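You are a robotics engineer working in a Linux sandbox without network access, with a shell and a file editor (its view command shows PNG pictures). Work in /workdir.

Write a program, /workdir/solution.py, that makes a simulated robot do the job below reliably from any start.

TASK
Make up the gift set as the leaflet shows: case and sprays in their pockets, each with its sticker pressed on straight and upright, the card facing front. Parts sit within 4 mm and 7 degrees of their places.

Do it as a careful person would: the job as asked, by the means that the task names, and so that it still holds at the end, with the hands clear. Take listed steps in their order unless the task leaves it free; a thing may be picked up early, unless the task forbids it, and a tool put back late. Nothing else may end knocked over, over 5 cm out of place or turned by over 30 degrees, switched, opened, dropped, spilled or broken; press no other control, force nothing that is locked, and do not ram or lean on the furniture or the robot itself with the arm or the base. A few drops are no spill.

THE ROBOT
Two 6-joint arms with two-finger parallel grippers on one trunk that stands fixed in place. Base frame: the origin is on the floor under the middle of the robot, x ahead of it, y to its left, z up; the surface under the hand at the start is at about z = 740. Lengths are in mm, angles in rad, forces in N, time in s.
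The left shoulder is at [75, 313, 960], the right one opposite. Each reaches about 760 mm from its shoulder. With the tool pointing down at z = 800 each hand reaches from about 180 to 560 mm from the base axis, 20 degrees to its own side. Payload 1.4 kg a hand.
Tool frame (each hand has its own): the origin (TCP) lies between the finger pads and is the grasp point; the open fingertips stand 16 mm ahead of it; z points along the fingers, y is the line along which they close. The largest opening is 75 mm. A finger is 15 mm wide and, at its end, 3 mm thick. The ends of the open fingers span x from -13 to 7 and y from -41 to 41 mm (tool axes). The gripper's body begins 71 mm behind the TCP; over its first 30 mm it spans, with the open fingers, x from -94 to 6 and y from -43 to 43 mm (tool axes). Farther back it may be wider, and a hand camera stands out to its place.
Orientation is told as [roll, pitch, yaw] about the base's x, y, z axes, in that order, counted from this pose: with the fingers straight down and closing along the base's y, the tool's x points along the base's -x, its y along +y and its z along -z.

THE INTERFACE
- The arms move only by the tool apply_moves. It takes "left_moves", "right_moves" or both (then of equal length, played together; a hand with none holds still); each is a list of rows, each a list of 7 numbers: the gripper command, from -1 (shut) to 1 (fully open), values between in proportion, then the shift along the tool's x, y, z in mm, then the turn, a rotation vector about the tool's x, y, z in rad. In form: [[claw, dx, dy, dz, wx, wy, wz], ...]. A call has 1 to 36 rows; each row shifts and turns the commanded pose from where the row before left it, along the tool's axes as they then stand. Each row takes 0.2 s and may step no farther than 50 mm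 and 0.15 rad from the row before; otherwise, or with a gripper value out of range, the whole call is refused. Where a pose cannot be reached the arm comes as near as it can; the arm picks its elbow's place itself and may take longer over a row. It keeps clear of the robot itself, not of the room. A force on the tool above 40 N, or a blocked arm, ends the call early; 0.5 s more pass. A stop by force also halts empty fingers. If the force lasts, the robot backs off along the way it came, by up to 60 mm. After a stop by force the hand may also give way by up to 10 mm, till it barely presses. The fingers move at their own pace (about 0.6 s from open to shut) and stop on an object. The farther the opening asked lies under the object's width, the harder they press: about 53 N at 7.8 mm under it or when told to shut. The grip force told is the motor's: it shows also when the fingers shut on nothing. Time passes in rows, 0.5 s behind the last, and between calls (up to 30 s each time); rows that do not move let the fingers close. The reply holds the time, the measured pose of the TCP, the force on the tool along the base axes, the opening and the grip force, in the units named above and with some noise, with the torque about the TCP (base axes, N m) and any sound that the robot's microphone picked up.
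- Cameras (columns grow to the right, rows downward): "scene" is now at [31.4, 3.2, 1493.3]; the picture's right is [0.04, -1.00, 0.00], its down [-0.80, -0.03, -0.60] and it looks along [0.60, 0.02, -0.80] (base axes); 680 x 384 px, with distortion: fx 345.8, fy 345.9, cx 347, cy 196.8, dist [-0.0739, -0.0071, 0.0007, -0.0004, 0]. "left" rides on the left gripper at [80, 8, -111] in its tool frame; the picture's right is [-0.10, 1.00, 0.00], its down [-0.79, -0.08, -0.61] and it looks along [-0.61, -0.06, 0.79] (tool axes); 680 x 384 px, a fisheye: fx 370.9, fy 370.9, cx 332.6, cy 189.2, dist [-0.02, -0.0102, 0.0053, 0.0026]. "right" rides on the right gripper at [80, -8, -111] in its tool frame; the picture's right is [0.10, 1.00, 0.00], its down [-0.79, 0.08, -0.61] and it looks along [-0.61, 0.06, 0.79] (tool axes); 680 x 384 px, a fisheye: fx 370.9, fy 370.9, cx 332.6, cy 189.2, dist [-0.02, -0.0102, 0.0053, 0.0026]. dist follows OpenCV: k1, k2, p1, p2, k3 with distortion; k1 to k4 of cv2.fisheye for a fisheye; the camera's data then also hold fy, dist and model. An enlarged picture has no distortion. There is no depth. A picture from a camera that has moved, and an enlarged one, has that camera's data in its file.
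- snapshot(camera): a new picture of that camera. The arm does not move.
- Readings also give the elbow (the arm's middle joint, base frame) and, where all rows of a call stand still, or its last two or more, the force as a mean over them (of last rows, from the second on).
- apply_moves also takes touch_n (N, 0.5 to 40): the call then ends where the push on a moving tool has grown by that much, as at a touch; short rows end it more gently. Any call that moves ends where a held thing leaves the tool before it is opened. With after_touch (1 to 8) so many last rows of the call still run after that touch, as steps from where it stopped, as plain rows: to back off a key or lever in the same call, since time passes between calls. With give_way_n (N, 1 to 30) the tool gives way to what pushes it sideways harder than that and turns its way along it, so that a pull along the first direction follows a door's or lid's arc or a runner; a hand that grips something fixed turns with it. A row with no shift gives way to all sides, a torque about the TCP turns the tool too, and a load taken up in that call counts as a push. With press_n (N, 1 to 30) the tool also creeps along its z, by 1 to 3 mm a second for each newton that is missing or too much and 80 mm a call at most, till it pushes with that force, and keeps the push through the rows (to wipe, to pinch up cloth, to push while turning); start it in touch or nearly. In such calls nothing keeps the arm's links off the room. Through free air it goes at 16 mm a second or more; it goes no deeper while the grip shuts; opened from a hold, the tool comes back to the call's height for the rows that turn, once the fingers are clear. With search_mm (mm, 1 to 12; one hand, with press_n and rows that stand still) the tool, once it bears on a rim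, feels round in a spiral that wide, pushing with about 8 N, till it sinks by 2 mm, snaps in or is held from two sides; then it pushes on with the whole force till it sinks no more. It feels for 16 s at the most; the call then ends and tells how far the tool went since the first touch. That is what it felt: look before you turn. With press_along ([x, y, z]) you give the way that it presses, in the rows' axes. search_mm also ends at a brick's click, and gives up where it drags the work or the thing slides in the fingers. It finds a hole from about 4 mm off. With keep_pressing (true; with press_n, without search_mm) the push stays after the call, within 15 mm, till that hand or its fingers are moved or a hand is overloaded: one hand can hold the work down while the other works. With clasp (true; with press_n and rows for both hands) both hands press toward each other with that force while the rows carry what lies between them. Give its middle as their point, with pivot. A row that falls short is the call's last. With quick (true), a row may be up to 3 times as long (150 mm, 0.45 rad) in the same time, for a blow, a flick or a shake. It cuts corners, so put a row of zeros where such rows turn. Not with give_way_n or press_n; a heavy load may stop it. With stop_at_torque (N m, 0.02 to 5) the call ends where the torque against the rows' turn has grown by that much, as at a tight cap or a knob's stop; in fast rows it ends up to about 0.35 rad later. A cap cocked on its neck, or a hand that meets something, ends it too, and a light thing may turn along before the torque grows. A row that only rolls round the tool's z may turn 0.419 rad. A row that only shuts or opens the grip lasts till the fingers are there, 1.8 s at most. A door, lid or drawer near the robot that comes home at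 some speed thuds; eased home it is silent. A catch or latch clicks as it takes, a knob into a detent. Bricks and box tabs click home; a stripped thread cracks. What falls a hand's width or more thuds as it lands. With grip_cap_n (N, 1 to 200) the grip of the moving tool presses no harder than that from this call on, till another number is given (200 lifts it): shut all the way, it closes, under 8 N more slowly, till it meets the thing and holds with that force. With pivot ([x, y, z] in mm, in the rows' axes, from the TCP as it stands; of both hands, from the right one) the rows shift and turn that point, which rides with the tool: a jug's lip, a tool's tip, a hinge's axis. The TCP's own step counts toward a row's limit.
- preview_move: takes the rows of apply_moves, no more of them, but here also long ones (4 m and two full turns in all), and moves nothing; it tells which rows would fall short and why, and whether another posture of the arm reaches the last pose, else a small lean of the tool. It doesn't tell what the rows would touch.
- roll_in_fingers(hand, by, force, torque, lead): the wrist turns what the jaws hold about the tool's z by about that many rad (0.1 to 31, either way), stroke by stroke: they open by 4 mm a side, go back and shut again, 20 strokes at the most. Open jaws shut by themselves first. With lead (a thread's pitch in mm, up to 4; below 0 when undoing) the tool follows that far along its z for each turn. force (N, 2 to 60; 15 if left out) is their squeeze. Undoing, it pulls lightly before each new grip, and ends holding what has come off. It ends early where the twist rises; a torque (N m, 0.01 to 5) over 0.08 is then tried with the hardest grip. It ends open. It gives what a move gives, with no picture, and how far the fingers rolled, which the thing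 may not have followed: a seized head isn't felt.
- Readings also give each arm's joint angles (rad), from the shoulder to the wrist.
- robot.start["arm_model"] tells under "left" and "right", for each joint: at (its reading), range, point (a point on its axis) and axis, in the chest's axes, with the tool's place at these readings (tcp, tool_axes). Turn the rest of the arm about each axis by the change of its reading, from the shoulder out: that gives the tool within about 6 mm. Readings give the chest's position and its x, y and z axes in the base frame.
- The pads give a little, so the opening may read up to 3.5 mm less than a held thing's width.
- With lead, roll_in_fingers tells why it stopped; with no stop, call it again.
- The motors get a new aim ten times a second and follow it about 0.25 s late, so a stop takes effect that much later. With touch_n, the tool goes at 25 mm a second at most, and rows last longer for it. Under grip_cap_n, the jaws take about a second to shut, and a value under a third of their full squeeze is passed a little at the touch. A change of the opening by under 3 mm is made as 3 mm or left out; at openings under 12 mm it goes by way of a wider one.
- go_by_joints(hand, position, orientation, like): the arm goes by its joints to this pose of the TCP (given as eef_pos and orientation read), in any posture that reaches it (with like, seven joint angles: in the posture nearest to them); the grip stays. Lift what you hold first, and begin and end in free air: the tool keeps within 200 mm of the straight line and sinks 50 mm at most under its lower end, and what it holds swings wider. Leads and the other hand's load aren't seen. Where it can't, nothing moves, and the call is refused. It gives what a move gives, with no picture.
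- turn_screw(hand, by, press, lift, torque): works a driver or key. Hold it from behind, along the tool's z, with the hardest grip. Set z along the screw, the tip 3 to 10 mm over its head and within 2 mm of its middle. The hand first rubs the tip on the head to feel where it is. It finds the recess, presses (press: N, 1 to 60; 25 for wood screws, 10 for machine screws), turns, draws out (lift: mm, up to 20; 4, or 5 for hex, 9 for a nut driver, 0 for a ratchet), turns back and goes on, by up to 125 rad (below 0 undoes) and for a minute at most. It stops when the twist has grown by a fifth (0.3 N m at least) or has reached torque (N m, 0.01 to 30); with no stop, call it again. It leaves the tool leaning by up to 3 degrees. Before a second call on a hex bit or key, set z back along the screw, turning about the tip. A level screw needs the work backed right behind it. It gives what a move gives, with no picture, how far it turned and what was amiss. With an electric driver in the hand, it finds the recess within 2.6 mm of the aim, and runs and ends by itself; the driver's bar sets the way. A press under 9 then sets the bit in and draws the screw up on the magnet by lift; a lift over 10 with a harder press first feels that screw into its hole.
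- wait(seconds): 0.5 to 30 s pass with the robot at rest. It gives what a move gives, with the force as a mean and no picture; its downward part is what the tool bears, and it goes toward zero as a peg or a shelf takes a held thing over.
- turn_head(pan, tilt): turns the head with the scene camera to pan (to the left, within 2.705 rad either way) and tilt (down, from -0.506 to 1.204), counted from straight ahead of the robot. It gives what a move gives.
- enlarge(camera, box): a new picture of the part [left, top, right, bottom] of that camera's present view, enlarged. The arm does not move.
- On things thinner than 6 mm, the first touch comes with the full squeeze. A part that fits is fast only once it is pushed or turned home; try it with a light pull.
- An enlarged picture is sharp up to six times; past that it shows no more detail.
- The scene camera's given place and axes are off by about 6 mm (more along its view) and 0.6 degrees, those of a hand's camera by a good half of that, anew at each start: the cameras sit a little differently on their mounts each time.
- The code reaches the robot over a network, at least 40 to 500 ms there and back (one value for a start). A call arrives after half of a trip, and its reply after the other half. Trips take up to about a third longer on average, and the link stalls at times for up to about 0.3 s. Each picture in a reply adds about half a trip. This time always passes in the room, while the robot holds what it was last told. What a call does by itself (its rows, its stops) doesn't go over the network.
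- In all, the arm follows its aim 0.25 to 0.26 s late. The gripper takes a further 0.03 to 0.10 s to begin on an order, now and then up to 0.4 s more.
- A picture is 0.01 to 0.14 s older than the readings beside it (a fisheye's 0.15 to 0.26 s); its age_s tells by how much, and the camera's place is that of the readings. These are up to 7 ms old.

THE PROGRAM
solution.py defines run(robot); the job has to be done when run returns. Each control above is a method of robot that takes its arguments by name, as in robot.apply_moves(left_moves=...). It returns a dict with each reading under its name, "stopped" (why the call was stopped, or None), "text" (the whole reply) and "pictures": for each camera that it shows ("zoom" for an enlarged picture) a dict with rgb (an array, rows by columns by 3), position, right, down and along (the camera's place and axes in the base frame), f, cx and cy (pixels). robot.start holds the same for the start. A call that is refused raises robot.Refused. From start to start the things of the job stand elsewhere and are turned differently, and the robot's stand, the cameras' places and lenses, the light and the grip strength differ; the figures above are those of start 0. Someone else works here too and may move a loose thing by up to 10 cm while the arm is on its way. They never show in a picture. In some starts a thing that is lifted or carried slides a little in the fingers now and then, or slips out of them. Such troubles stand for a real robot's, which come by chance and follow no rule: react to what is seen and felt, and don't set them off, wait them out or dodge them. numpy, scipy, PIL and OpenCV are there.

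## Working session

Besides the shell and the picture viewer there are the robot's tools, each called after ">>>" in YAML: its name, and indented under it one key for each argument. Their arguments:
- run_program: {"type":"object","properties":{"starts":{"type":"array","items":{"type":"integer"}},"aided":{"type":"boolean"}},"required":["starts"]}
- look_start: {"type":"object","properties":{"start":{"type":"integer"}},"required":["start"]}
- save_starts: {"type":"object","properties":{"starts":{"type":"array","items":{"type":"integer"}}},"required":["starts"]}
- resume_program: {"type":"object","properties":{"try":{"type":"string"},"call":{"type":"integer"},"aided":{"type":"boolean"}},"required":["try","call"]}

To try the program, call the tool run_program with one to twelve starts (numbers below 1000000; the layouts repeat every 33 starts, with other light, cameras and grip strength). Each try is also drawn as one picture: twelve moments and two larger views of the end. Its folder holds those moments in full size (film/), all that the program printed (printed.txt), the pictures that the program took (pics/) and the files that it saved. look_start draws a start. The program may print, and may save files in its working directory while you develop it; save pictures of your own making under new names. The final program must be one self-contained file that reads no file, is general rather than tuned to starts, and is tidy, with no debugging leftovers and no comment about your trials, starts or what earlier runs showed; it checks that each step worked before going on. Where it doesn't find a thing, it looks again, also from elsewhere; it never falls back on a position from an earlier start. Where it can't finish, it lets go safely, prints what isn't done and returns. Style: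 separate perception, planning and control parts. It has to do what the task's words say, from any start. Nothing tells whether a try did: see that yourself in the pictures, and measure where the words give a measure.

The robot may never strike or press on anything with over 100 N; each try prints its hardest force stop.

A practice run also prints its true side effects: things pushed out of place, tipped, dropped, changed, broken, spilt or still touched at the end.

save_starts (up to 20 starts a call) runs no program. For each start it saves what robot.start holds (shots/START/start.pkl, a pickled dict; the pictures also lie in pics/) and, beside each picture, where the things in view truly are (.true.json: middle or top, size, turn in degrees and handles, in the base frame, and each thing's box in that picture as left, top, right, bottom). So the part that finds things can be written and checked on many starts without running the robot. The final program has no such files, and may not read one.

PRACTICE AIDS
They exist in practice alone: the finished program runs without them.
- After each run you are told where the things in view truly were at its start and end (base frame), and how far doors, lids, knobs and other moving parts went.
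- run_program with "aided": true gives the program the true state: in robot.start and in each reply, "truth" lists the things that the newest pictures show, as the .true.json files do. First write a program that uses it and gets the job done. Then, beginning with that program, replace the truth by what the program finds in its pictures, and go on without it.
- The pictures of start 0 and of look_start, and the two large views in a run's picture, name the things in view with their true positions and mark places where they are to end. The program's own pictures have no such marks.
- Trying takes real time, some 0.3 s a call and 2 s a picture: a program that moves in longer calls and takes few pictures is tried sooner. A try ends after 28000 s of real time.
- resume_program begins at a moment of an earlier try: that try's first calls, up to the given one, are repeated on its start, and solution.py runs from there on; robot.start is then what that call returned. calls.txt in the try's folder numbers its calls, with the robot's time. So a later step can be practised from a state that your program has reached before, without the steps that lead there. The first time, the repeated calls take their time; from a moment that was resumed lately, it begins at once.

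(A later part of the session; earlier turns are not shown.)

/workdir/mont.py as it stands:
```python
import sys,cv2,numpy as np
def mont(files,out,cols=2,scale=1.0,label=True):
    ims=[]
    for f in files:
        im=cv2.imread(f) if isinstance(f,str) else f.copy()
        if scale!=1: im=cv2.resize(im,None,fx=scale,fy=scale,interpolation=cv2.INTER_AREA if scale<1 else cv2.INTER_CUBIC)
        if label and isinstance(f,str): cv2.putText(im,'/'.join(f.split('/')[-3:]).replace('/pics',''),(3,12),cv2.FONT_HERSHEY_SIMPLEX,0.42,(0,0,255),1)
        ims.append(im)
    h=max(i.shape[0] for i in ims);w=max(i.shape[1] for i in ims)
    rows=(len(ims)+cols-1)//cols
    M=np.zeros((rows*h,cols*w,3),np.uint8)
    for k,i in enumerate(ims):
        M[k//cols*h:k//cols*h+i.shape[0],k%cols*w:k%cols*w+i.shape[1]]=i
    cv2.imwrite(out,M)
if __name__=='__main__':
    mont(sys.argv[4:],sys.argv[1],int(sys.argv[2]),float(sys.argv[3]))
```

View /workdir/pics/a.png

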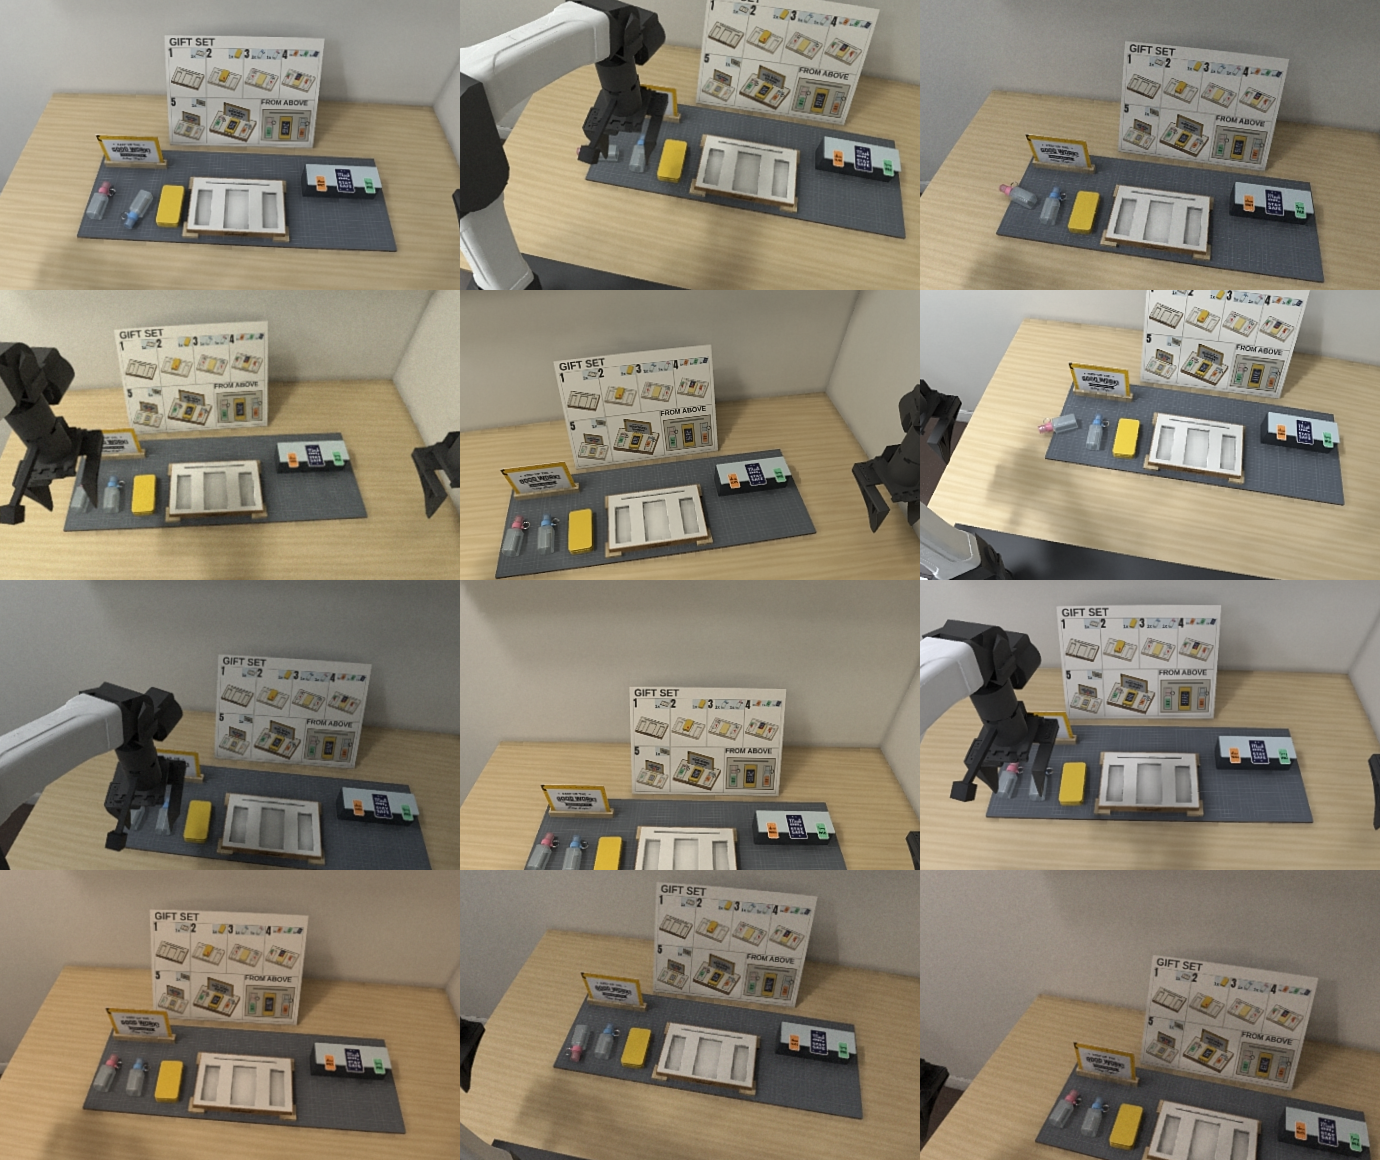

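View /workdir/pics/b.png

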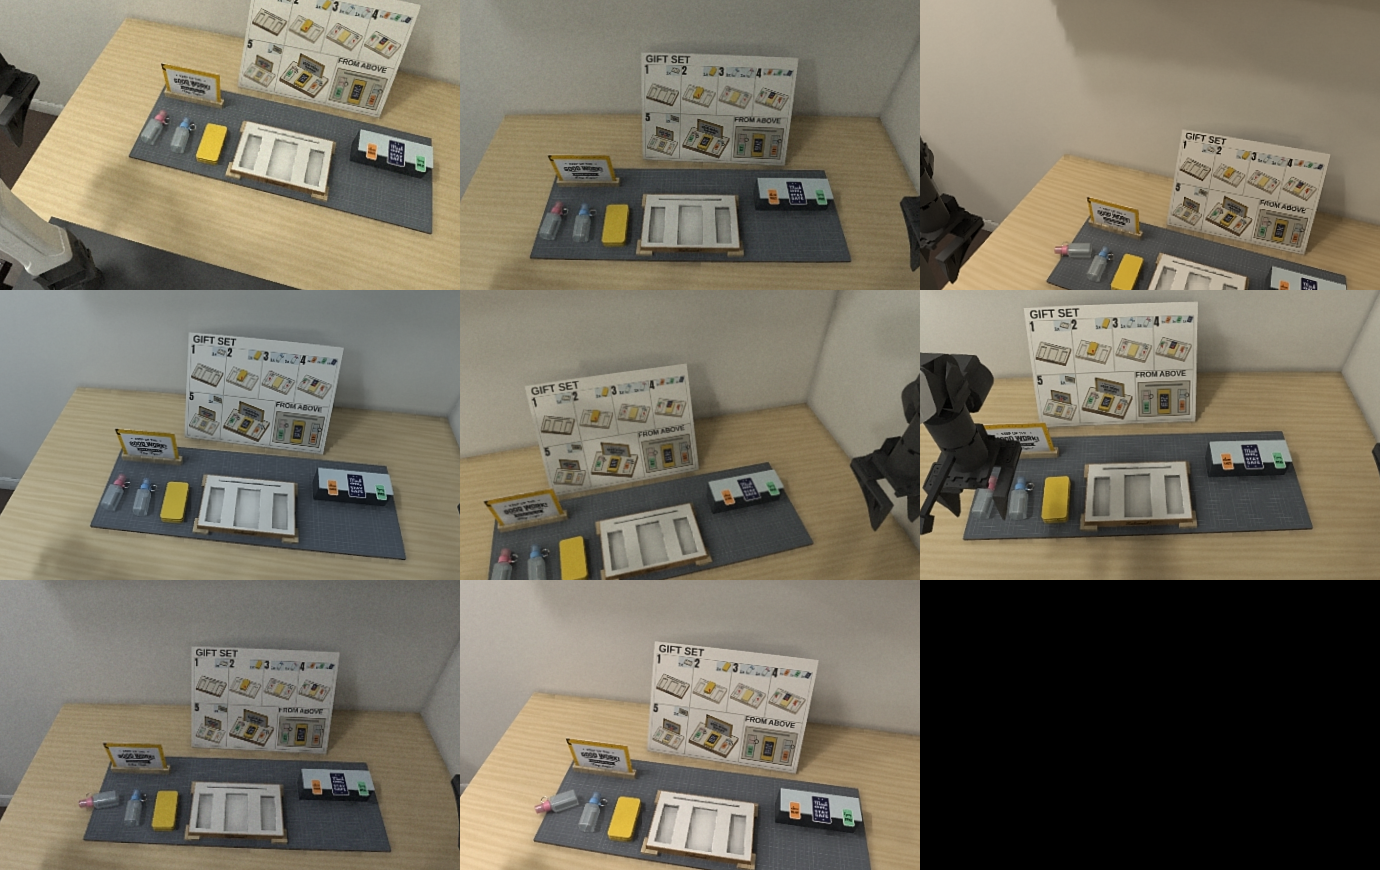

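```bash
cd /workdir; cat > kin.py <<'E'
import numpy as np,pickle
from scipy.spatial.transform import Rotation as Rot
def rv(v): return Rot.from_rotvec(v).as_matrix()
DOWN=np.diag([-1.,1,-1])
def rpy(o): return Rot.from_euler('xyz',o).as_matrix()@DOWN
class Kin:
    def __init__(s,m,chest):
        s.at=np.array(m['at']);s.rng=np.array(m['range']);s.pt=np.array(m['point'])+chest;s.ax=np.array(m['axis'])
        s.tcp=np.array(m['tcp'])+chest;s.R=Rot.from_matrix(np.array(m['tool_axes']).T).as_matrix()
        s.idx=[0,1,3,4,5,6]
        for i in s.idx: s.ax[i]/=np.linalg.norm(s.ax[i])
    def fk(s,q,full=False):
        R=np.eye(3);t=np.zeros(3);P=[];A=[]
        for i in s.idx:
            P.append(R@s.pt[i]+t);A.append(R@s.ax[i])
            Ri=rv(s.ax[i]*(q[i]-s.at[i]));t=R@(s.pt[i]-Ri@s.pt[i])+t;R=R@Ri
        p=R@s.tcp+t
        return (p,R@s.R,np.array(P),np.array(A)) if full else (p,R@s.R)
    def ik(s,p,R,q0,n=60):
        q=np.array(q0,float)
        for _ in range(n):
            pp,RR,P,A=s.fk(q,True)
            e=np.r_[p-pp,200*Rot.from_matrix(R@RR.T).as_rotvec()]
            if np.linalg.norm(e)<.05:break
            J=np.vstack([np.cross(A,pp-P).T,200*A.T])
            d=np.linalg.solve(J.T@J+25*np.eye(6),J.T@e);d*=min(1,.4/np.abs(d).max())
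            q[s.idx]+=d;q=np.clip(q,s.rng[:,0],s.rng[:,1])
        return q,np.linalg.norm(e)
def load(i=0):
    s=pickle.load(open(f'/workdir/shots/{i}/start.pkl','rb'))
    return {h:Kin(s['arm_model'][h],np.array(s['chest position'])) for h in('left','right')},s
E
python3 - <<'E'
from kin import *
np.set_printoptions(precision=2,suppress=True,linewidth=160)
K,s=load()
for i in (1,3,14):
    _,s2=load(i)
    for h in K: 
        p,R=K[h].fk(s2[h+'_joint angles']);print(p-s2[h+'_eef_pos'],Rot.from_matrix(R@rpy(s2[h+'_orientation']).T).as_rotvec())
def T(h,p,R,name=''):
    q,e=K[h].ik(np.array(p,float),R,K[h].at);print(name,h,p,'err %.1f'%e,q)
for y in (55,5,-45):
  for dy in (88,0,-88):
    for z in (790,850):
      T('left',[490,y+dy,z],rpy([0,0,0]),'pocket')
for y in (55,5,-45):
  for dy in (88,0,-88):
      T('right',[490,y+dy,790],rpy([0,0,0]),'pocket')
for yaw in range(-180,180,30):
    T('left',[490,300,780],rpy([0,0,np.radians(yaw)]),'yaw %d'%yaw)
for yaw in (90,-90):
  for p in ([628,240,865],[628,340,865],[628,290,900],[570,-45,870],[570,5,870],[570,55,870],[570,-45,910]):
    T('left',p,rpy([0,0,np.radians(yaw)]),'card yaw %d'%yaw)
E
```

```text
[-0.22  0.01  0.02] [-0. -0. -0.]
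[0.1  0.57 0.07] [0. 0. 0.]
[-0.08  0.49  0.42] [ 0. -0.  0.]
[ 0.58 -0.15  0.08] [-0. -0.  0.]
[ 0.04  0.22 -0.17] [ 0. -0. -0.]
[-0.3   0.47 -0.21] [0. 0. 0.]
pocket left [490, 143, 790] err 0.0 [0.32 1.08 0.   0.95 1.12 1.57 0.32]
pocket left [490, 143, 850] err 0.0 [0.32 1.04 0.   0.79 1.31 1.57 0.32]
pocket left [490, 55, 790] err 1.8 [0.48 1.46 0.   0.18 1.5  1.57 0.48]
pocket left [490, 55, 850] err 36.9 [0.48 1.22 0.   0.43 1.43 1.57 0.48]
pocket left [490, -33, 790] err 44.2 [0.61 1.35 0.   0.43 1.33 1.57 0.61]
pocket left [490, -33, 850] err 42.9 [0.61 1.2  0.   0.52 1.34 1.57 0.61]
pocket left [490, 93, 790] err 0.0 [0.41 1.2  0.   0.71 1.23 1.57 0.41]
pocket left [490, 93, 850] err 0.0 [0.41 1.22 0.   0.42 1.49 1.57 0.41]
pocket left [490, 5, 790] err 23.5 [0.56 1.26 0.   0.6  1.25 1.57 0.56]
pocket left [490, 5, 850] err 28.3 [0.56 1.22 0.   0.47 1.36 1.57 0.56]
pocket left [490, -83, 790] err 74.4 [0.68 1.55 0.   0.03 1.53 1.57 0.68]
pocket left [490, -83, 850] err 76.9 [0.68 1.18 0.   0.58 1.33 1.57 0.68]
pocket left [490, 43, 790] err 8.4 [0.5  1.55 0.   0.03 1.54 1.57 0.5 ]
pocket left [490, 43, 850] err 33.8 [0.5  1.23 0.   0.43 1.41 1.57 0.5 ]
pocket left [490, -45, 790] err 51.6 [0.63 1.55 0.   0.03 1.54 1.57 0.63]
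pocket left [490, -45, 850] err 50.4 [0.63 1.19 0.   0.54 1.33 1.57 0.63]
pocket left [490, -133, 790] err 104.6 [0.74 1.56 0.   0.03 1.52 1.57 0.74]
pocket left [490, -133, 850] err 92.8 [0.74 1.16 0.   0.62 1.21 1.57 0.76]
pocket right [490, 143, 790] err 110.9 [0.75 1.36 0.   0.43 1.31 1.57 0.76]
pocket right [490, 55, 790] err 57.4 [0.64 1.35 0.   0.43 1.33 1.57 0.64]
pocket right [490, -33, 790] err 16.3 [0.51 1.45 0.   0.21 1.48 1.57 0.51]
pocket right [490, 93, 790] err 80.4 [0.69 1.36 0.   0.43 1.33 1.57 0.7 ]
pocket right [490, 5, 790] err 29.3 [0.57 1.54 0.   0.03 1.54 1.57 0.57]
pocket right [490, -83, 790] err 0.0 [0.43 1.24 0.   0.64 1.27 1.57 0.43]
pocket right [490, 43, 790] err 50.1 [0.63 1.35 0.   0.43 1.33 1.57 0.63]
pocket right [490, -45, 790] err 16.8 [0.49 1.38 0.   0.34 1.41 1.57 0.49]
pocket right [490, -133, 790] err 0.0 [0.34 1.1  0.   0.91 1.13 1.57 0.34]
yaw -180 left [490, 300, 780] err 213.3 [-0.04  0.61  0.    1.87  0.66  1.57  2.06]
yaw -150 left [490, 300, 780] err 100.6 [ 0.07  0.67  0.    1.76  0.71  1.57 -2.06]
yaw -120 left [490, 300, 780] err 0.0 [ 0.09  0.73  0.    1.64  0.76  1.57 -2.  ]
yaw -90 left [490, 300, 780] err 0.0 [ 0.1   0.81  0.    1.5   0.83  1.57 -1.47]
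yaw -60 left [490, 300, 780] err 0.0 [ 0.08  0.89  0.    1.36  0.9   1.57 -0.96]
yaw -30 left [490, 300, 780] err 0.0 [ 0.05  0.95  0.    1.24  0.95  1.57 -0.48]
yaw 0 left [490, 300, 780] err 0.0 [0.   0.97 0.   1.2  0.97 1.57 0.  ]
yaw 30 left [490, 300, 780] err 0.0 [-0.05  0.95  0.    1.24  0.95  1.57  0.48]
yaw 60 left [490, 300, 780] err 0.0 [-0.08  0.89  0.    1.36  0.9   1.57  0.96]
yaw 90 left [490, 300, 780] err 0.0 [-0.1   0.81  0.    1.5   0.83  1.57  1.47]
yaw 120 left [490, 300, 780] err 0.0 [-0.09  0.73  0.    1.64  0.76  1.57  2.  ]
yaw 150 left [490, 300, 780] err 100.7 [-0.07  0.67  0.    1.76  0.71  1.57  2.06]
card yaw 90 left [628, 240, 865] err 36.2 [0.03 1.21 0.   0.43 1.36 1.57 1.6 ]
card yaw 90 left [628, 340, 865] err 39.7 [-0.15  1.39  0.    0.06  1.54  1.57  1.43]
card yaw 90 left [628, 290, 900] err 43.7 [-0.06  1.3   0.    0.12  1.54  1.57  1.51]
card yaw 90 left [570, -45, 870] err 67.8 [0.53 1.33 0.   0.2  1.54 1.57 2.06]
card yaw 90 left [570, 5, 870] err 40.8 [0.46 1.34 0.   0.17 1.54 1.57 2.03]
card yaw 90 left [570, 55, 870] err 25.0 [0.38 1.34 0.   0.13 1.54 1.57 1.95]
card yaw 90 left [570, -45, 910] err 62.7 [0.53 1.31 0.   0.11 1.54 1.57 2.06]
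card yaw -90 left [628, 240, 865] err 41.0 [ 0.18  1.41  0.    0.03  1.54  1.57 -1.39]
card yaw -90 left [628, 340, 865] err 33.8 [ 0.01  1.16  0.    0.54  1.34  1.57 -1.57]
card yaw -90 left [628, 290, 900] err 42.8 [ 0.1   1.11  0.    0.52  1.35  1.57 -1.48]
card yaw -90 left [570, -45, 870] err 96.9 [ 0.65  1.23  0.    0.43  1.34  1.57 -0.92]
card yaw -90 left [570, 5, 870] err 69.3 [ 0.59  1.22  0.    0.43  1.35  1.57 -0.99]
card yaw -90 left [570, 55, 870] err 47.8 [ 0.52  1.21  0.    0.43  1.36  1.57 -1.06]
card yaw -90 left [570, -45, 910] err 98.3 [ 0.65  1.17  0.    0.43  1.35  1.57 -0.92]
```

```bash
cd /workdir; cat >> kin.py <<'E'
def best_ik(k,p,R):
    best=None
    for q0 in ([0,.7,0,1.7,.7,1.57,0],[.4,1.,0,1.,.3,1.,1.5],[.4,1.,0,1.,.3,2.2,-1.5],[0,1.,0,1.,0,2.6,1.5],[0,1.,0,1.,0,.5,-1.5],[0,1.,0,1.5,-.8,1.57,1.5],[0,1.,0,1.5,-.8,1.57,-1.5]):
        q,e=k.ik(np.array(p,float),R,q0,80)
        if best is None or e<best[1]-.01:best=(q,e)
        if e<.1:break
    return best
def frame(z,y):
    z=np.array(z,float);z/=np.linalg.norm(z);y=np.array(y,float);y-=z*(y@z);y/=np.linalg.norm(y)
    return np.c_[np.cross(y,z),y,z]
E
python3 - <<'E'
from kin import *
np.set_printoptions(precision=2,suppress=True,linewidth=160)
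K,s=load()
def T(h,p,R,name=''):
    q,e=best_ik(K[h],p,R);print(name,h,p,'err %.1f'%e,q)
r=np.radians
for y in (55,5,-45,-83,-133):
  for th in (15,25,35,45):
      T('left',[480,y,820],rpy([0,-r(th),0]),'pocket pitch %d'%th)
print()
for ys in (1,-1):
 for phi in (0,30,60,80):
  for th in (0,10):
   out=[]
   for p in ([628,240+50,860],[628,340+50,860],[628,290+50,900],[570,-45+50,860],[570,55+50,860],[570,-45+50,900]):
    R=Rot.from_euler('y',-r(th)).as_matrix()@frame([0,-np.sin(r(phi)),-np.cos(r(phi))],[ys,0,0])
    q,e=best_ik(K['left'],p,R);out.append('%.0f(e%.2f)'%(e,q[3]))
   print('card ys',ys,'phi',phi,'th',th,out)
print()
for ys in (1,-1):
  for th in (0,20,35):
    for p in ([528,-370,814],[528,-150,814],[450,143,800],[450,-133,800]):
      T('right',p,frame([np.cos(r(th)),0,-np.sin(r(th))],[0,0,ys]),'stk ys%d th%d'%(ys,th))
E
```

```text
pocket pitch 15 left [480, 55, 820] err 0.0 [0.53 0.89 0.   1.17 0.85 1.7  0.51]
pocket pitch 25 left [480, 55, 820] err 0.0 [0.56 0.75 0.   1.45 0.57 1.8  0.52]
pocket pitch 35 left [480, 55, 820] err 0.0 [0.6  0.65 0.   1.68 0.29 1.9  0.51]
pocket pitch 45 left [480, 55, 820] err 0.0 [0.63 0.59 0.   1.87 0.   2.   0.48]
pocket pitch 15 left [480, 5, 820] err 0.0 [0.61 1.03 0.   0.9  0.99 1.72 0.6 ]
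pocket pitch 25 left [480, 5, 820] err 0.0 [0.65 0.87 0.   1.23 0.68 1.83 0.6 ]
pocket pitch 35 left [480, 5, 820] err 0.0 [0.69 0.76 0.   1.48 0.4  1.94 0.59]
pocket pitch 45 left [480, 5, 820] err 0.0 [0.72 0.69 0.   1.69 0.12 2.06 0.56]
pocket pitch 15 left [480, -45, 820] err 2.2 [0.69 1.33 0.   0.32 1.29 1.74 0.67]
pocket pitch 25 left [480, -45, 820] err 0.0 [0.72 1.03 0.   0.93 0.85 1.85 0.68]
pocket pitch 35 left [480, -45, 820] err 0.0 [0.76 0.89 0.   1.23 0.55 1.98 0.66]
pocket pitch 45 left [480, -45, 820] err 0.0 [0.8  0.81 0.   1.46 0.26 2.1  0.63]
pocket pitch 15 left [480, -83, 820] err 21.0 [0.74 1.18 0.   0.63 1.07 1.75 0.72]
pocket pitch 25 left [480, -83, 820] err 0.0 [0.78 1.26 0.   0.47 1.09 1.87 0.73]
pocket pitch 35 left [480, -83, 820] err 0.0 [0.82 1.03 0.   0.97 0.69 2.   0.72]
pocket pitch 45 left [480, -83, 820] err 0.0 [0.85 0.93 0.   1.24 0.39 2.13 0.68]
pocket pitch 15 left [480, -133, 820] err 57.5 [0.8  1.24 0.   0.55 1.14 1.76 0.78]
pocket pitch 25 left [480, -133, 820] err 30.4 [0.84 1.23 0.   0.57 1.02 1.89 0.78]
pocket pitch 35 left [480, -133, 820] err 4.4 [0.88 1.31 0.   0.43 0.98 2.03 0.77]
pocket pitch 45 left [480, -133, 820] err 0.0 [0.91 1.13 0.   0.84 0.62 2.17 0.74]

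card ys 1 phi 0 th 0 ['36(e0.43)', '35(e0.03)', '42(e0.03)', '69(e0.43)', '31(e0.58)', '72(e0.43)']
card ys 1 phi 0 th 10 ['12(e0.49)', '11(e0.48)', '15(e0.43)', '47(e0.23)', '8(e0.03)', '58(e0.43)']
card ys 1 phi 30 th 0 ['36(e0.03)', '49(e0.55)', '53(e0.08)', '28(e0.57)', '2(e0.31)', '39(e0.55)']
card ys 1 phi 30 th 10 ['10(e0.43)', '23(e0.51)', '23(e0.03)', '0(e0.54)', '0(e1.00)', '6(e0.45)']
card ys 1 phi 60 th 0 ['47(e0.23)', '83(e0.22)', '89(e0.59)', '0(e0.88)', '0(e0.92)', '0(e0.76)']
card ys 1 phi 60 th 10 ['28(e0.60)', '58(e0.18)', '63(e0.13)', '0(e1.18)', '0(e1.24)', '0(e1.10)']
card ys 1 phi 80 th 0 ['79(e0.18)', '101(e0.17)', '102(e0.09)', '0(e1.29)', '0(e1.15)', '0(e1.26)']
card ys 1 phi 80 th 10 ['53(e0.03)', '80(e0.03)', '74(e0.03)', '0(e1.40)', '0(e1.33)', '0(e1.38)']
card ys -1 phi 0 th 0 ['35(e0.43)', '44(e0.43)', '47(e0.10)', '34(e0.03)', '12(e0.03)', '39(e0.59)']
card ys -1 phi 0 th 10 ['11(e0.43)', '24(e0.51)', '19(e0.43)', '13(e0.54)', '0(e0.86)', '17(e0.46)']
card ys -1 phi 30 th 0 ['43(e0.03)', '67(e0.46)', '54(e0.63)', '0(e0.43)', '0(e0.77)', '7(e0.03)']
card ys -1 phi 30 th 10 ['23(e0.60)', '47(e0.43)', '37(e0.43)', '0(e0.97)', '0(e1.14)', '0(e0.87)']
card ys -1 phi 60 th 0 ['60(e0.22)', '100(e0.60)', '80(e0.22)', '0(e1.02)', '0(e0.95)', '0(e0.99)']
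card ys -1 phi 60 th 10 ['54(e0.48)', '97(e0.51)', '80(e0.13)', '0(e1.18)', '0(e1.15)', '0(e1.16)']
card ys -1 phi 80 th 0 ['116(e0.17)', '182(e0.14)', '83(e0.23)', '93(e1.24)', '0(e1.06)', '93(e1.28)']
card ys -1 phi 80 th 10 ['73(e0.21)', '181(e0.10)', '137(e0.56)', '70(e1.24)', '0(e1.14)', '70(e1.28)']

stk ys1 th0 right [528, -370, 814] err 111.7 [-0.36  1.15  0.    2.34 -1.54  1.21  1.57]
stk ys1 th0 right [528, -150, 814] err 129.6 [ 0.34  1.14  0.    2.37 -1.54  1.91  1.57]
stk ys1 th0 right [450, 143, 800] err 0.0 [ 1.06  1.31  0.    1.63 -1.37  2.63  1.57]
stk ys1 th0 right [450, -133, 800] err 337.5 [ 0.5   1.16  0.    3.03 -1.54  2.08  1.57]
stk ys1 th20 right [528, -370, 814] err 0.0 [-0.35  0.8   0.    2.37 -1.23  1.24  1.45]
stk ys1 th20 right [528, -150, 814] err 0.0 [ 0.33  0.8   0.    2.38 -1.24  1.88  1.69]
stk ys1 th20 right [450, 143, 800] err 8.1 [ 1.04  1.02  0.    1.69 -0.51  2.52  2.06]
stk ys1 th20 right [450, -133, 800] err 0.0 [ 0.48  0.84  0.    2.63 -1.5   2.02  1.75]
stk ys1 th35 right [528, -370, 814] err 0.0 [-0.33  0.61  0.    2.28 -0.68  1.3   1.38]
stk ys1 th35 right [528, -150, 814] err 0.0 [ 0.31  0.61  0.    2.29 -0.69  1.82  1.75]
stk ys1 th35 right [450, 143, 800] err 49.8 [ 1.    0.94  0.    1.57 -0.02  2.33  2.06]
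stk ys1 th35 right [450, -133, 800] err 0.0 [ 0.45  0.55  0.    2.57 -0.89  1.94  1.84]
stk ys-1 th0 right [528, -370, 814] err 164.7 [-0.09  1.14  0.    2.49 -1.54  1.48 -1.57]
stk ys-1 th0 right [528, -150, 814] err 54.7 [ 0.57  1.16  0.    2.15 -1.54  2.14 -1.57]
stk ys-1 th0 right [450, 143, 800] err 0.0 [ 1.14  1.5   0.    1.1  -1.03  2.71 -1.57]
stk ys-1 th0 right [450, -133, 800] err 124.1 [ 0.76  1.21  0.    2.38 -1.54  2.33 -1.57]
stk ys-1 th20 right [528, -370, 814] err 0.0 [-0.08  0.79  0.    2.45 -1.32  1.49 -1.6 ]
stk ys-1 th20 right [528, -150, 814] err 0.0 [ 0.56  0.83  0.    2.21 -1.07  2.09 -1.36]
stk ys-1 th20 right [450, 143, 800] err 0.0 [ 1.12  1.26  0.    1.12 -0.11  2.58 -0.95]
stk ys-1 th20 right [450, -133, 800] err 0.0 [ 0.73  0.82  0.    2.42 -1.22  2.25 -1.27]
stk ys-1 th35 right [528, -370, 814] err 0.0 [-0.08  0.58  0.    2.36 -0.76  1.51 -1.62]
stk ys-1 th35 right [528, -150, 814] err 0.0 [ 0.53  0.68  0.    2.11 -0.54  2.   -1.25]
stk ys-1 th35 right [450, 143, 800] err 0.0 [ 1.09  1.25  0.    0.9   0.4   2.38 -0.74]
stk ys-1 th35 right [450, -133, 800] err 0.0 [ 0.69  0.62  0.    2.35 -0.65  2.12 -1.13]
```

```bash
cd /workdir; cat > solution.py <<'E'
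import numpy as np,time
from scipy.spatial.transform import Rotation as Rot
np.set_printoptions(precision=2,suppress=True,linewidth=160)
DOWN=np.diag([-1.,1,-1])
def rpy(o): return Rot.from_euler('xyz',o).as_matrix()@DOWN
def rows_to(p0,R0,p1,R1,g,step=25,ang=.1):
    w=Rot.from_matrix(R0.T@R1).as_rotvec()
    n=int(max(1,np.ceil(np.linalg.norm(p1-p0)/step),np.ceil(np.linalg.norm(w)/ang)))
    R=R0;rows=[]
    for i in range(n):
        rows.append([g,*(R.T@(p1-p0)/n),*(w/n)]);R=R@Rot.from_rotvec(w/n).as_matrix()
    return [[float(v) for v in r] for r in rows]
def run(robot):
    s=robot.start
    cmd={h:(np.array(s[h+'_eef_pos']),rpy(s[h+'_orientation'])) for h in('left','right')}
    def go(h,p,R,g=1,**k):
        p=np.array(p,float)
        r=robot.apply_moves(**{h+'_moves':rows_to(*cmd[h],p,R,g)},**k);cmd[h]=(p,R)
        print(h,'t',r['time_s'],'err',np.array(r[h+'_eef_pos'])-p,np.degrees(Rot.from_matrix(rpy(r[h+'_orientation'])@R.T).as_rotvec()),r[h+'_ft_force'],r['stopped'],list(r['pictures']))
        return r
    r=robot.turn_head(pan=0,tilt=.95);print(r['text'],list(r['pictures']))
    r=go('left',[400,300,900],rpy([0,0,0]));print(r['text'])
    for i in range(3): go('left',[400,300,900],rpy([0,0,0]))
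    go('left',[450,300,880],rpy([0,0,0]))
    r=robot.snapshot(camera='left');print(r['text'])
    for b in ([0,0,340,192],[170,96,510,288]):
        r=robot.enlarge(camera='left',box=b);print(r['text'],{k:v for k,v in r['pictures']['zoom'].items() if k!='rgb'})
    for d in (1,2,3,4,5,4,3,2,1,0): go('left',[450+d,300,880],rpy([0,0,0]))
    go('left',[420,300,950],rpy([0,0,0]))
    go('right',[430,-60,880],rpy([0,-.1,0]))
    robot.snapshot(camera='right')
    go('right',[480,-260,900],rpy([0,0,0]))
    robot.snapshot(camera='right')
E
```

```text
(no output)
```

>>> run_program:
  starts: [0]

```text
start 0: the program ran to its end; ended at 23 s after 24 calls; force stops 0; side effects: none; picture: runs/003_start0/film.png
truly, at the start (base frame, mm): yellow mask case middle [494.0, 172.0, 759.0], turned 89.0 degrees; pink pocket spray middle [499.0, 347.0, 765.0], turned -95.0 degrees; blue pocket spray middle [476.0, 260.0, 765.0], turned 73.0 degrees; navy sticker middle [556.0, -260.0, 814.0], turned -90.0 degrees; green sticker middle [543.0, -320.0, 814.0], turned -90.0 degrees; orange sticker middle [543.0, -200.0, 814.0], turned -90.0 degrees; yellow greeting card middle [627.0, 290.0, 811.0], turned -90.0 degrees; pen pot middle [-15.0, 630.0, 799.0], turned 180.0 degrees; sticker peel block middle [572.0, -260.0, 781.0], turned -90.0 degrees
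truly, at the end (base frame, mm): yellow mask case middle [494.0, 172.0, 759.0], turned 89.0 degrees; pink pocket spray middle [499.0, 347.0, 765.0], turned -95.0 degrees; blue pocket spray middle [476.0, 260.0, 765.0], turned 73.0 degrees; navy sticker middle [556.0, -260.0, 814.0], turned -90.0 degrees; green sticker middle [543.0, -320.0, 814.0], turned -90.0 degrees; orange sticker middle [543.0, -200.0, 814.0], turned -90.0 degrees; yellow greeting card middle [627.0, 290.0, 811.0], turned -90.0 degrees; sticker peel block middle [572.0, -260.0, 781.0], turned -90.0 degrees; gift box middle [500.0, 5.0, 760.0], turned -90.0 degrees; gift set board middle [545.0, 5.0, 753.0], turned -90.0 degrees; gift set leaflet middle [815.0, 2.0, 873.0], turned -89.0 degrees
9, -0.06]
left_finger_gap: 74.9
left_finger_force: 0.0
left_joint angles: [0.0, 0.447, 0.0, 1.588, 1.114, 1.569, -0.005]
left_elbow: [194.1, 300.1, 1198.0]
right_eef_pos: [284.4, -430.7, 967.1]
right_orientation: [-0.01, 0.002, -0.005]
right_ft_force: [0.0, -0.2, 0.4]
right_ft_torque: [0.01, 0.0, 0.0]
right_finger_gap: 74.9
right_finger_force: 0.0
right_joint angles: [-0.449, 0.099, 0.0, 1.773, 1.267, 1.581, -0.443]
right_elbow: [102.0, -320.2, 1222.9]
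left joints allow a turn about the tool's z of: [2.094, -2.094]
chest position: [-0.0, 0.1, 959.9]
chest axes: [[1.0, 0.0, 0.0], [0.0, 1.0, 0.0], [0.0, 0.0, 1.0]]
head pan, tilt: [-0.002, 0.951]
left t 4.7 err [-5.5 -0.4  2.3] [-0.11  0.4  -0.4 ] [-5.2, 0.4, 0.4] None []
left t 5.5 err [-5.5 -0.4  2.3] [-0.06  0.29 -0.4 ] [-3.9, 0.7, -0.6] None []
left t 6.2 err [-5.4 -0.5  2.4] [-0.06  0.29 -0.4 ] [-5.1, 1.8, -0.8] None []
left t 7.4 err [-1.2 -0.9  1.6] [-0.12 -0.63 -0.29] [-9.4, 1.2, -0.9] None []
taken
1.17 times; it has an f, cx and cy of its own {'position': array([368.2, 308. , 991.3]), 'right': array([ 0.1 ,  0.99, -0.  ]), 'down': array([ 0.78, -0.08,  0.62]), 'along': array([ 0.62, -0.07, -0.78]), 'f': 435.8, 'cx': 670.3, 'cy': 528.2, 'age_s': 0.23}
1.79 times; it has an f, cx and cy of its own {'position': array([368.2, 308.1, 991.3]), 'right': array([ 0.1 ,  0.99, -0.  ]), 'down': array([ 0.78, -0.08,  0.62]), 'along': array([ 0.62, -0.07, -0.78]), 'f': 665.5, 'cx': 322.4, 'cy': 333.9, 'age_s': 0.24}
left t 8.5 err [-0.6 -0.9  1.7] [-0.12 -0.57 -0.4 ] [-5.3, 0.5, -0.7] None []
left t 9.3 err [-0.9 -0.8  1.5] [-0.12 -0.57 -0.4 ] [-4.9, -0.1, -1.2] None []
left t 10.1 err [-0.8 -1.   1.7] [-0.12 -0.57 -0.29] [-9.9, 0.5, -1.4] None []
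left t 10.8 err [-0.6 -0.4  1.6] [-0.12 -0.69 -0.29] [-4.6, 0.1, -0.6] None []
left t 11.6 err [ 0.  -0.2  1.9] [-0.12 -0.57 -0.29] [-8.1, -0.7, -1.1] None []
left t 12.4 err [ 1.3 -0.4  2.1] [-0.12 -0.69 -0.29] [0.3, 1.4, 0.4] None []
left t 13.2 err [ 1.6 -0.3  1.5] [-0.12 -0.57 -0.29] [2.3, 0.0, 1.4] None []
left t 13.9 err [1.9 0.2 1.3] [-0.12 -0.46 -0.17] [1.8, 0.3, 1.6] None []
left t 14.7 err [ 1.1 -0.4 -0.3] [-0.11 -0.11 -0.29] [3.7, -0.4, 0.4] None []
left t 15.5 err [ 0.7 -0.4 -1.1] [-0.11  0.11 -0.34] [6.8, -0.5, 1.3] None []
left t 16.9 err [-1.1  0.6 -8.9] [-0.11  1.09 -0.23] [-2.4, 0.1, -4.1] None []
right t 20.9 err [-3.8  0.9  2.7] [0.51 0.06 0.11] [-8.8, -5.6, -1.4] None []
right t 23.4 err [0.1 0.7 2. ] [-0.4  -0.29 -0.23] [-11.4, -0.1, -2.2] None []
```

```bash
cd /workdir; ls runs/003_start0/pics/*.png; python3 mont.py pics/a.png 2 1 $(ls runs/003_start0/pics/*.png | grep -v 000_); head -30 runs/003_start0/printed.txt | cut -c1-300
```

```text
runs/003_start0/pics/000_left.png
runs/003_start0/pics/000_right.png
runs/003_start0/pics/000_scene.png
runs/003_start0/pics/008_left.png
runs/003_start0/pics/009_zoom.png
runs/003_start0/pics/010_zoom.png
runs/003_start0/pics/025_right.png
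runs/003_start0/pics/028_right.png
time_s: 1.1
left_eef_pos: [238.4, 490.6, 999.7]
left_orientation: [0.014, -0.007, 0.003]
left_ft_force: [0.1, 0.5, 0.4]
left_ft_torque: [-0.01, -0.01, -0.02]
left_finger_gap: 74.9
left_finger_force: 0.1
left_joint angles: [-0.705, 0.07, 0.0, 1.676, 1.384, 1.576, -0.702]
left_elbow: [89.1, 324.9, 1223.0]
right_eef_pos: [284.5, -430.6, 967.1]
right_orientation: [-0.01, 0.002, -0.005]
right_ft_force: [0.4, -0.3, 0.3]
right_ft_torque: [0.03, -0.01, 0.0]
right_finger_gap: 74.9
right_finger_force: 0.0
right_joint angles: [-0.447, 0.099, 0.0, 1.773, 1.267, 1.581, -0.442]
right_elbow: [102.0, -320.2, 1222.9]
chest position: [-0.0, 0.1, 959.9]
chest axes: [[1.0, 0.0, 0.0], [0.0, 1.0, 0.0], [0.0, 0.0, 1.0]]
head pan, tilt: [-0.002, 0.951] []
left t 3.9 err [-5.5 -0.2  2.4] [-0.11  0.29 -0.4 ] [-6.4, 0.4, -0.7] None []
time_s: 3.9
left_eef_pos: [394.5, 299.8, 902.4]
left_orientation: [-0.002, 0.005, -0.007]
left_ft_force: [-6.4, 0.4, -0.7]
left_ft_torque: [0.0, 0.09, -0.06]
left_finger_gap: 74.9
left_finger_force: 0.0
left_joint angles: [0.0, 0.447, 0.0, 1.588, 1.114, 1.569, -0.005]
left_elbow: [194.1, 300.1, 1198.0]
```

View /workdir/pics/a.png

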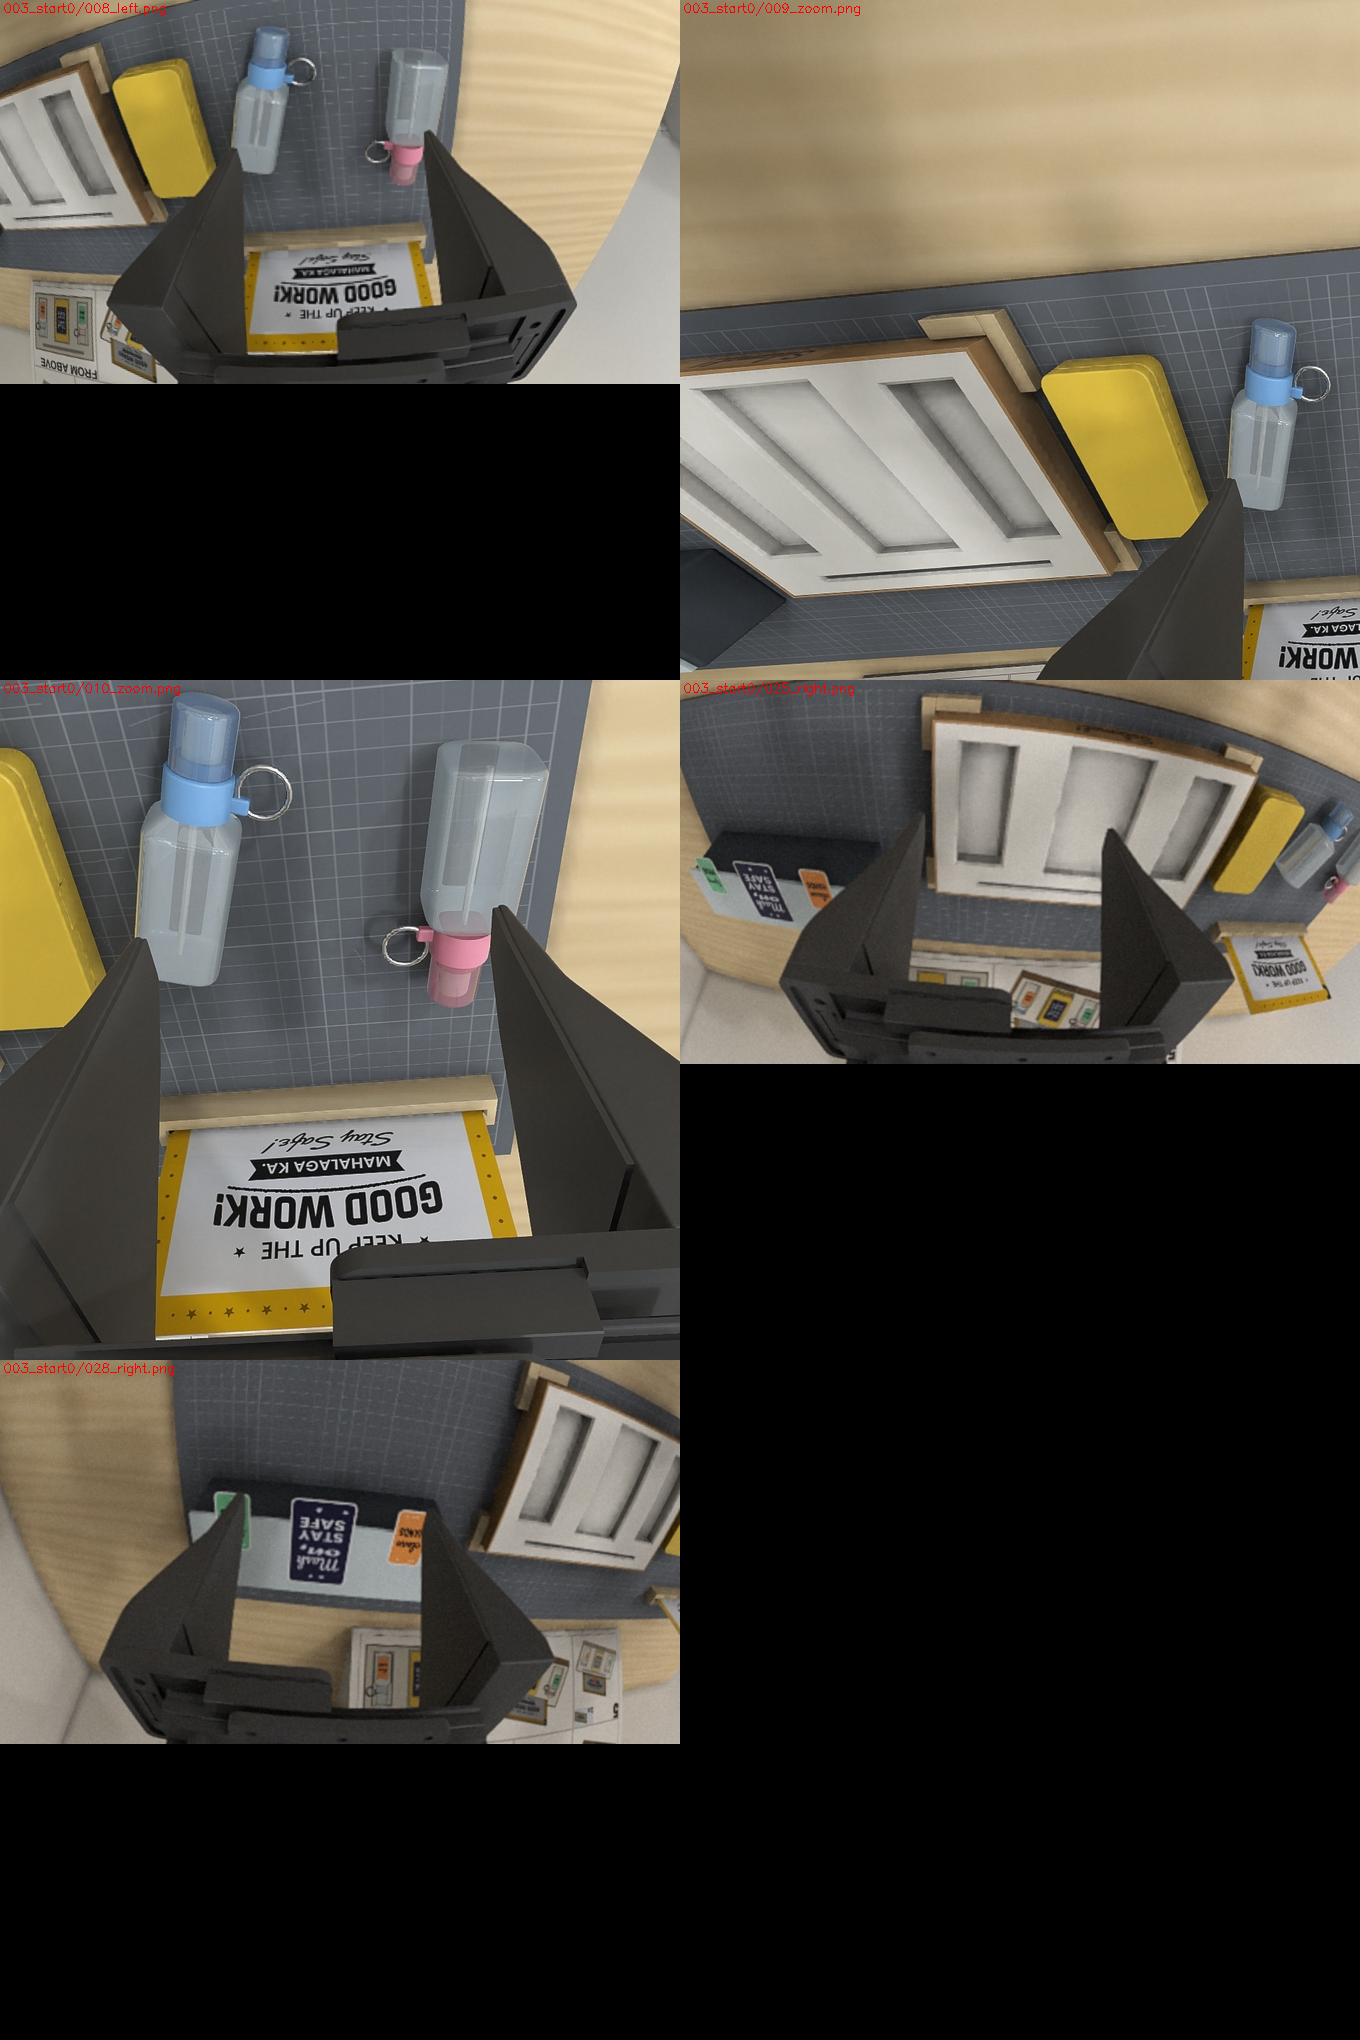

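```bash
cd /workdir; python3 - <<'E'
import json,glob
seen={}
for f in sorted(glob.glob('shots/*/pics/*.true.json')):
    for t in json.load(open(f))['things']:
        seen.setdefault(t['name'],(f,t))
for k,v in seen.items(): print(v)
E
cat > viz.py <<'E'
import numpy as np,cv2,json
def loadpic(f):
    f=f.replace('.png','');d=json.load(open(f+'.json'));d['rgb']=cv2.imread(f+'.png')[...,::-1].copy()
    for k in('position','right','down','along'):d[k]=np.array(d[k],float)
    return d
def proj(d,P):
    P=np.asarray(P,float);Q=(P-d['position'])@np.c_[d['right'],d['down'],d['along']]
    x=Q[...,:2]/Q[...,2:];m=d.get('model')
    if m=='fisheye':
        r=np.linalg.norm(x,axis=-1,keepdims=True)+1e-9;t=np.arctan(r);k=d['dist']
        x=x/r*t*(1+k[0]*t**2+k[1]*t**4+k[2]*t**6+k[3]*t**8)
    elif m=='radial':
        k=d['dist'];r2=(x**2).sum(-1,keepdims=True);a,b=x[...,:1],x[...,1:]
        x=x*(1+k[0]*r2+k[1]*r2**2)+np.concatenate([2*k[2]*a*b+k[3]*(r2+2*a*a),k[2]*(r2+2*b*b)+2*k[3]*a*b],-1)
    return x*[d['f'],d.get('fy',d['f'])]+[d['cx'],d['cy']]
def rect(d,xr,yr,z,s=4):
    X,Y=np.meshgrid(np.arange(xr[1],xr[0],-1/s),np.arange(yr[1],yr[0],-1/s),indexing='ij')
    uv=proj(d,np.stack([X,Y,np.full_like(X,z)],-1)).astype(np.float32)
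    return cv2.remap(d['rgb'],uv[...,0],uv[...,1],cv2.INTER_CUBIC)[...,::-1]
def back(d,uv,z):
    v=d['right']*(uv[0]-d['cx'])/d['f']+d['down']*(uv[1]-d['cy'])/d['f']+d['along']
    return d['position']+v*(z-d['position'][2])/v[2]
E
python3 - <<'E'
from viz import *
d=loadpic('runs/002_start0/pics/007_zoom.png')
cv2.imwrite('pics/a.png',rect(d,(400,600),(-145,155),772,4.5))
E
```

```text
('shots/0/pics/000_left.true.json', {'name': 'yellow mask case', 'centre': [494.0, 172.0, 759.0], 'size': [56.0, 112.0, 22.0], 'yaw': 89.0, 'tilt': 0, 'foot_top_z': [748.0, 770.0], 'box': [91, 202, 149, 266]})
('shots/0/pics/000_left.true.json', {'name': 'pink pocket spray', 'centre': [499.0, 347.0, 765.0], 'size': [49.0, 102.0, 34.0], 'yaw': -95.0, 'tilt': 0, 'foot_top_z': [748.0, 782.0], 'box': [244, 222, 249, 263]})
('shots/0/pics/000_left.true.json', {'name': 'blue pocket spray', 'centre': [476.0, 260.0, 765.0], 'size': [49.0, 102.0, 34.0], 'yaw': 73.0, 'tilt': 0, 'foot_top_z': [748.0, 782.0], 'box': [147, 194, 180, 245]})
('shots/0/pics/000_left.true.json', {'name': 'navy sticker', 'centre': [556.0, -260.0, 814.0], 'size': [42.0, 72.0, 0.0], 'yaw': -90.0, 'tilt': 0, 'foot_top_z': [814.0, 815.0], 'box': [-33, 265, -6, 291]})
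('shots/0/pics/000_left.true.json', {'name': 'green sticker', 'centre': [543.0, -320.0, 814.0], 'size': [24.0, 46.0, 0.0], 'yaw': -90.0, 'tilt': 0, 'foot_top_z': [814.0, 815.0], 'box': [-43, 265, -27, 281]})
('shots/0/pics/000_left.true.json', {'name': 'orange sticker', 'centre': [543.0, -200.0, 814.0], 'size': [24.0, 46.0, 0.0], 'yaw': -90.0, 'tilt': 0, 'foot_top_z': [814.0, 815.0], 'box': [-18, 267, 0, 285]})
('shots/0/pics/000_left.true.json', {'name': 'yellow greeting card', 'centre': [627.0, 290.0, 811.0], 'size': [160.0, 1.0, 122.0], 'yaw': -90.0, 'tilt': 3, 'foot_top_z': [750.0, 872.0], 'box': [244, 290, 267, 349]})
('shots/0/pics/000_left.true.json', {'name': 'pen pot', 'centre': [-15.0, 630.0, 799.0], 'size': [80.0, 80.0, 98.0], 'yaw': 180.0, 'tilt': 0, 'foot_top_z': [750.0, 848.0], 'box': [405, -217, 522, -160]})
('shots/0/pics/000_left.true.json', {'name': 'sticker peel block', 'centre': [572.0, -260.0, 781.0], 'size': [190.0, 66.0, 66.0], 'yaw': -90.0, 'tilt': 0, 'foot_top_z': [748.0, 814.0], 'box': [-45, 243, 32, 307]})
('shots/1/pics/000_left.true.json', {'name': 'gift box', 'centre': [500.0, -45.0, 760.0], 'size': [236.0, 158.0, 24.0], 'yaw': -90.0, 'tilt': 0, 'foot_top_z': [748.0, 772.0], 'box': [57, 114, 257, 246]})
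('shots/1/pics/000_left.true.json', {'name': 'gift set board', 'centre': [545.0, -45.0, 753.0], 'size': [780.0, 290.0, 26.0], 'yaw': -90.0, 'tilt': 0, 'foot_top_z': [740.0, 766.0], 'box': [-31, 79, 494, 284]})
('shots/15/pics/000_left.true.json', {'name': 'marker pen', 'centre': [-70.0, 760.0, 759.0], 'size': [135.0, 20.0, 18.0], 'yaw': -172.0, 'tilt': 0, 'foot_top_z': [750.0, 768.0]})
```

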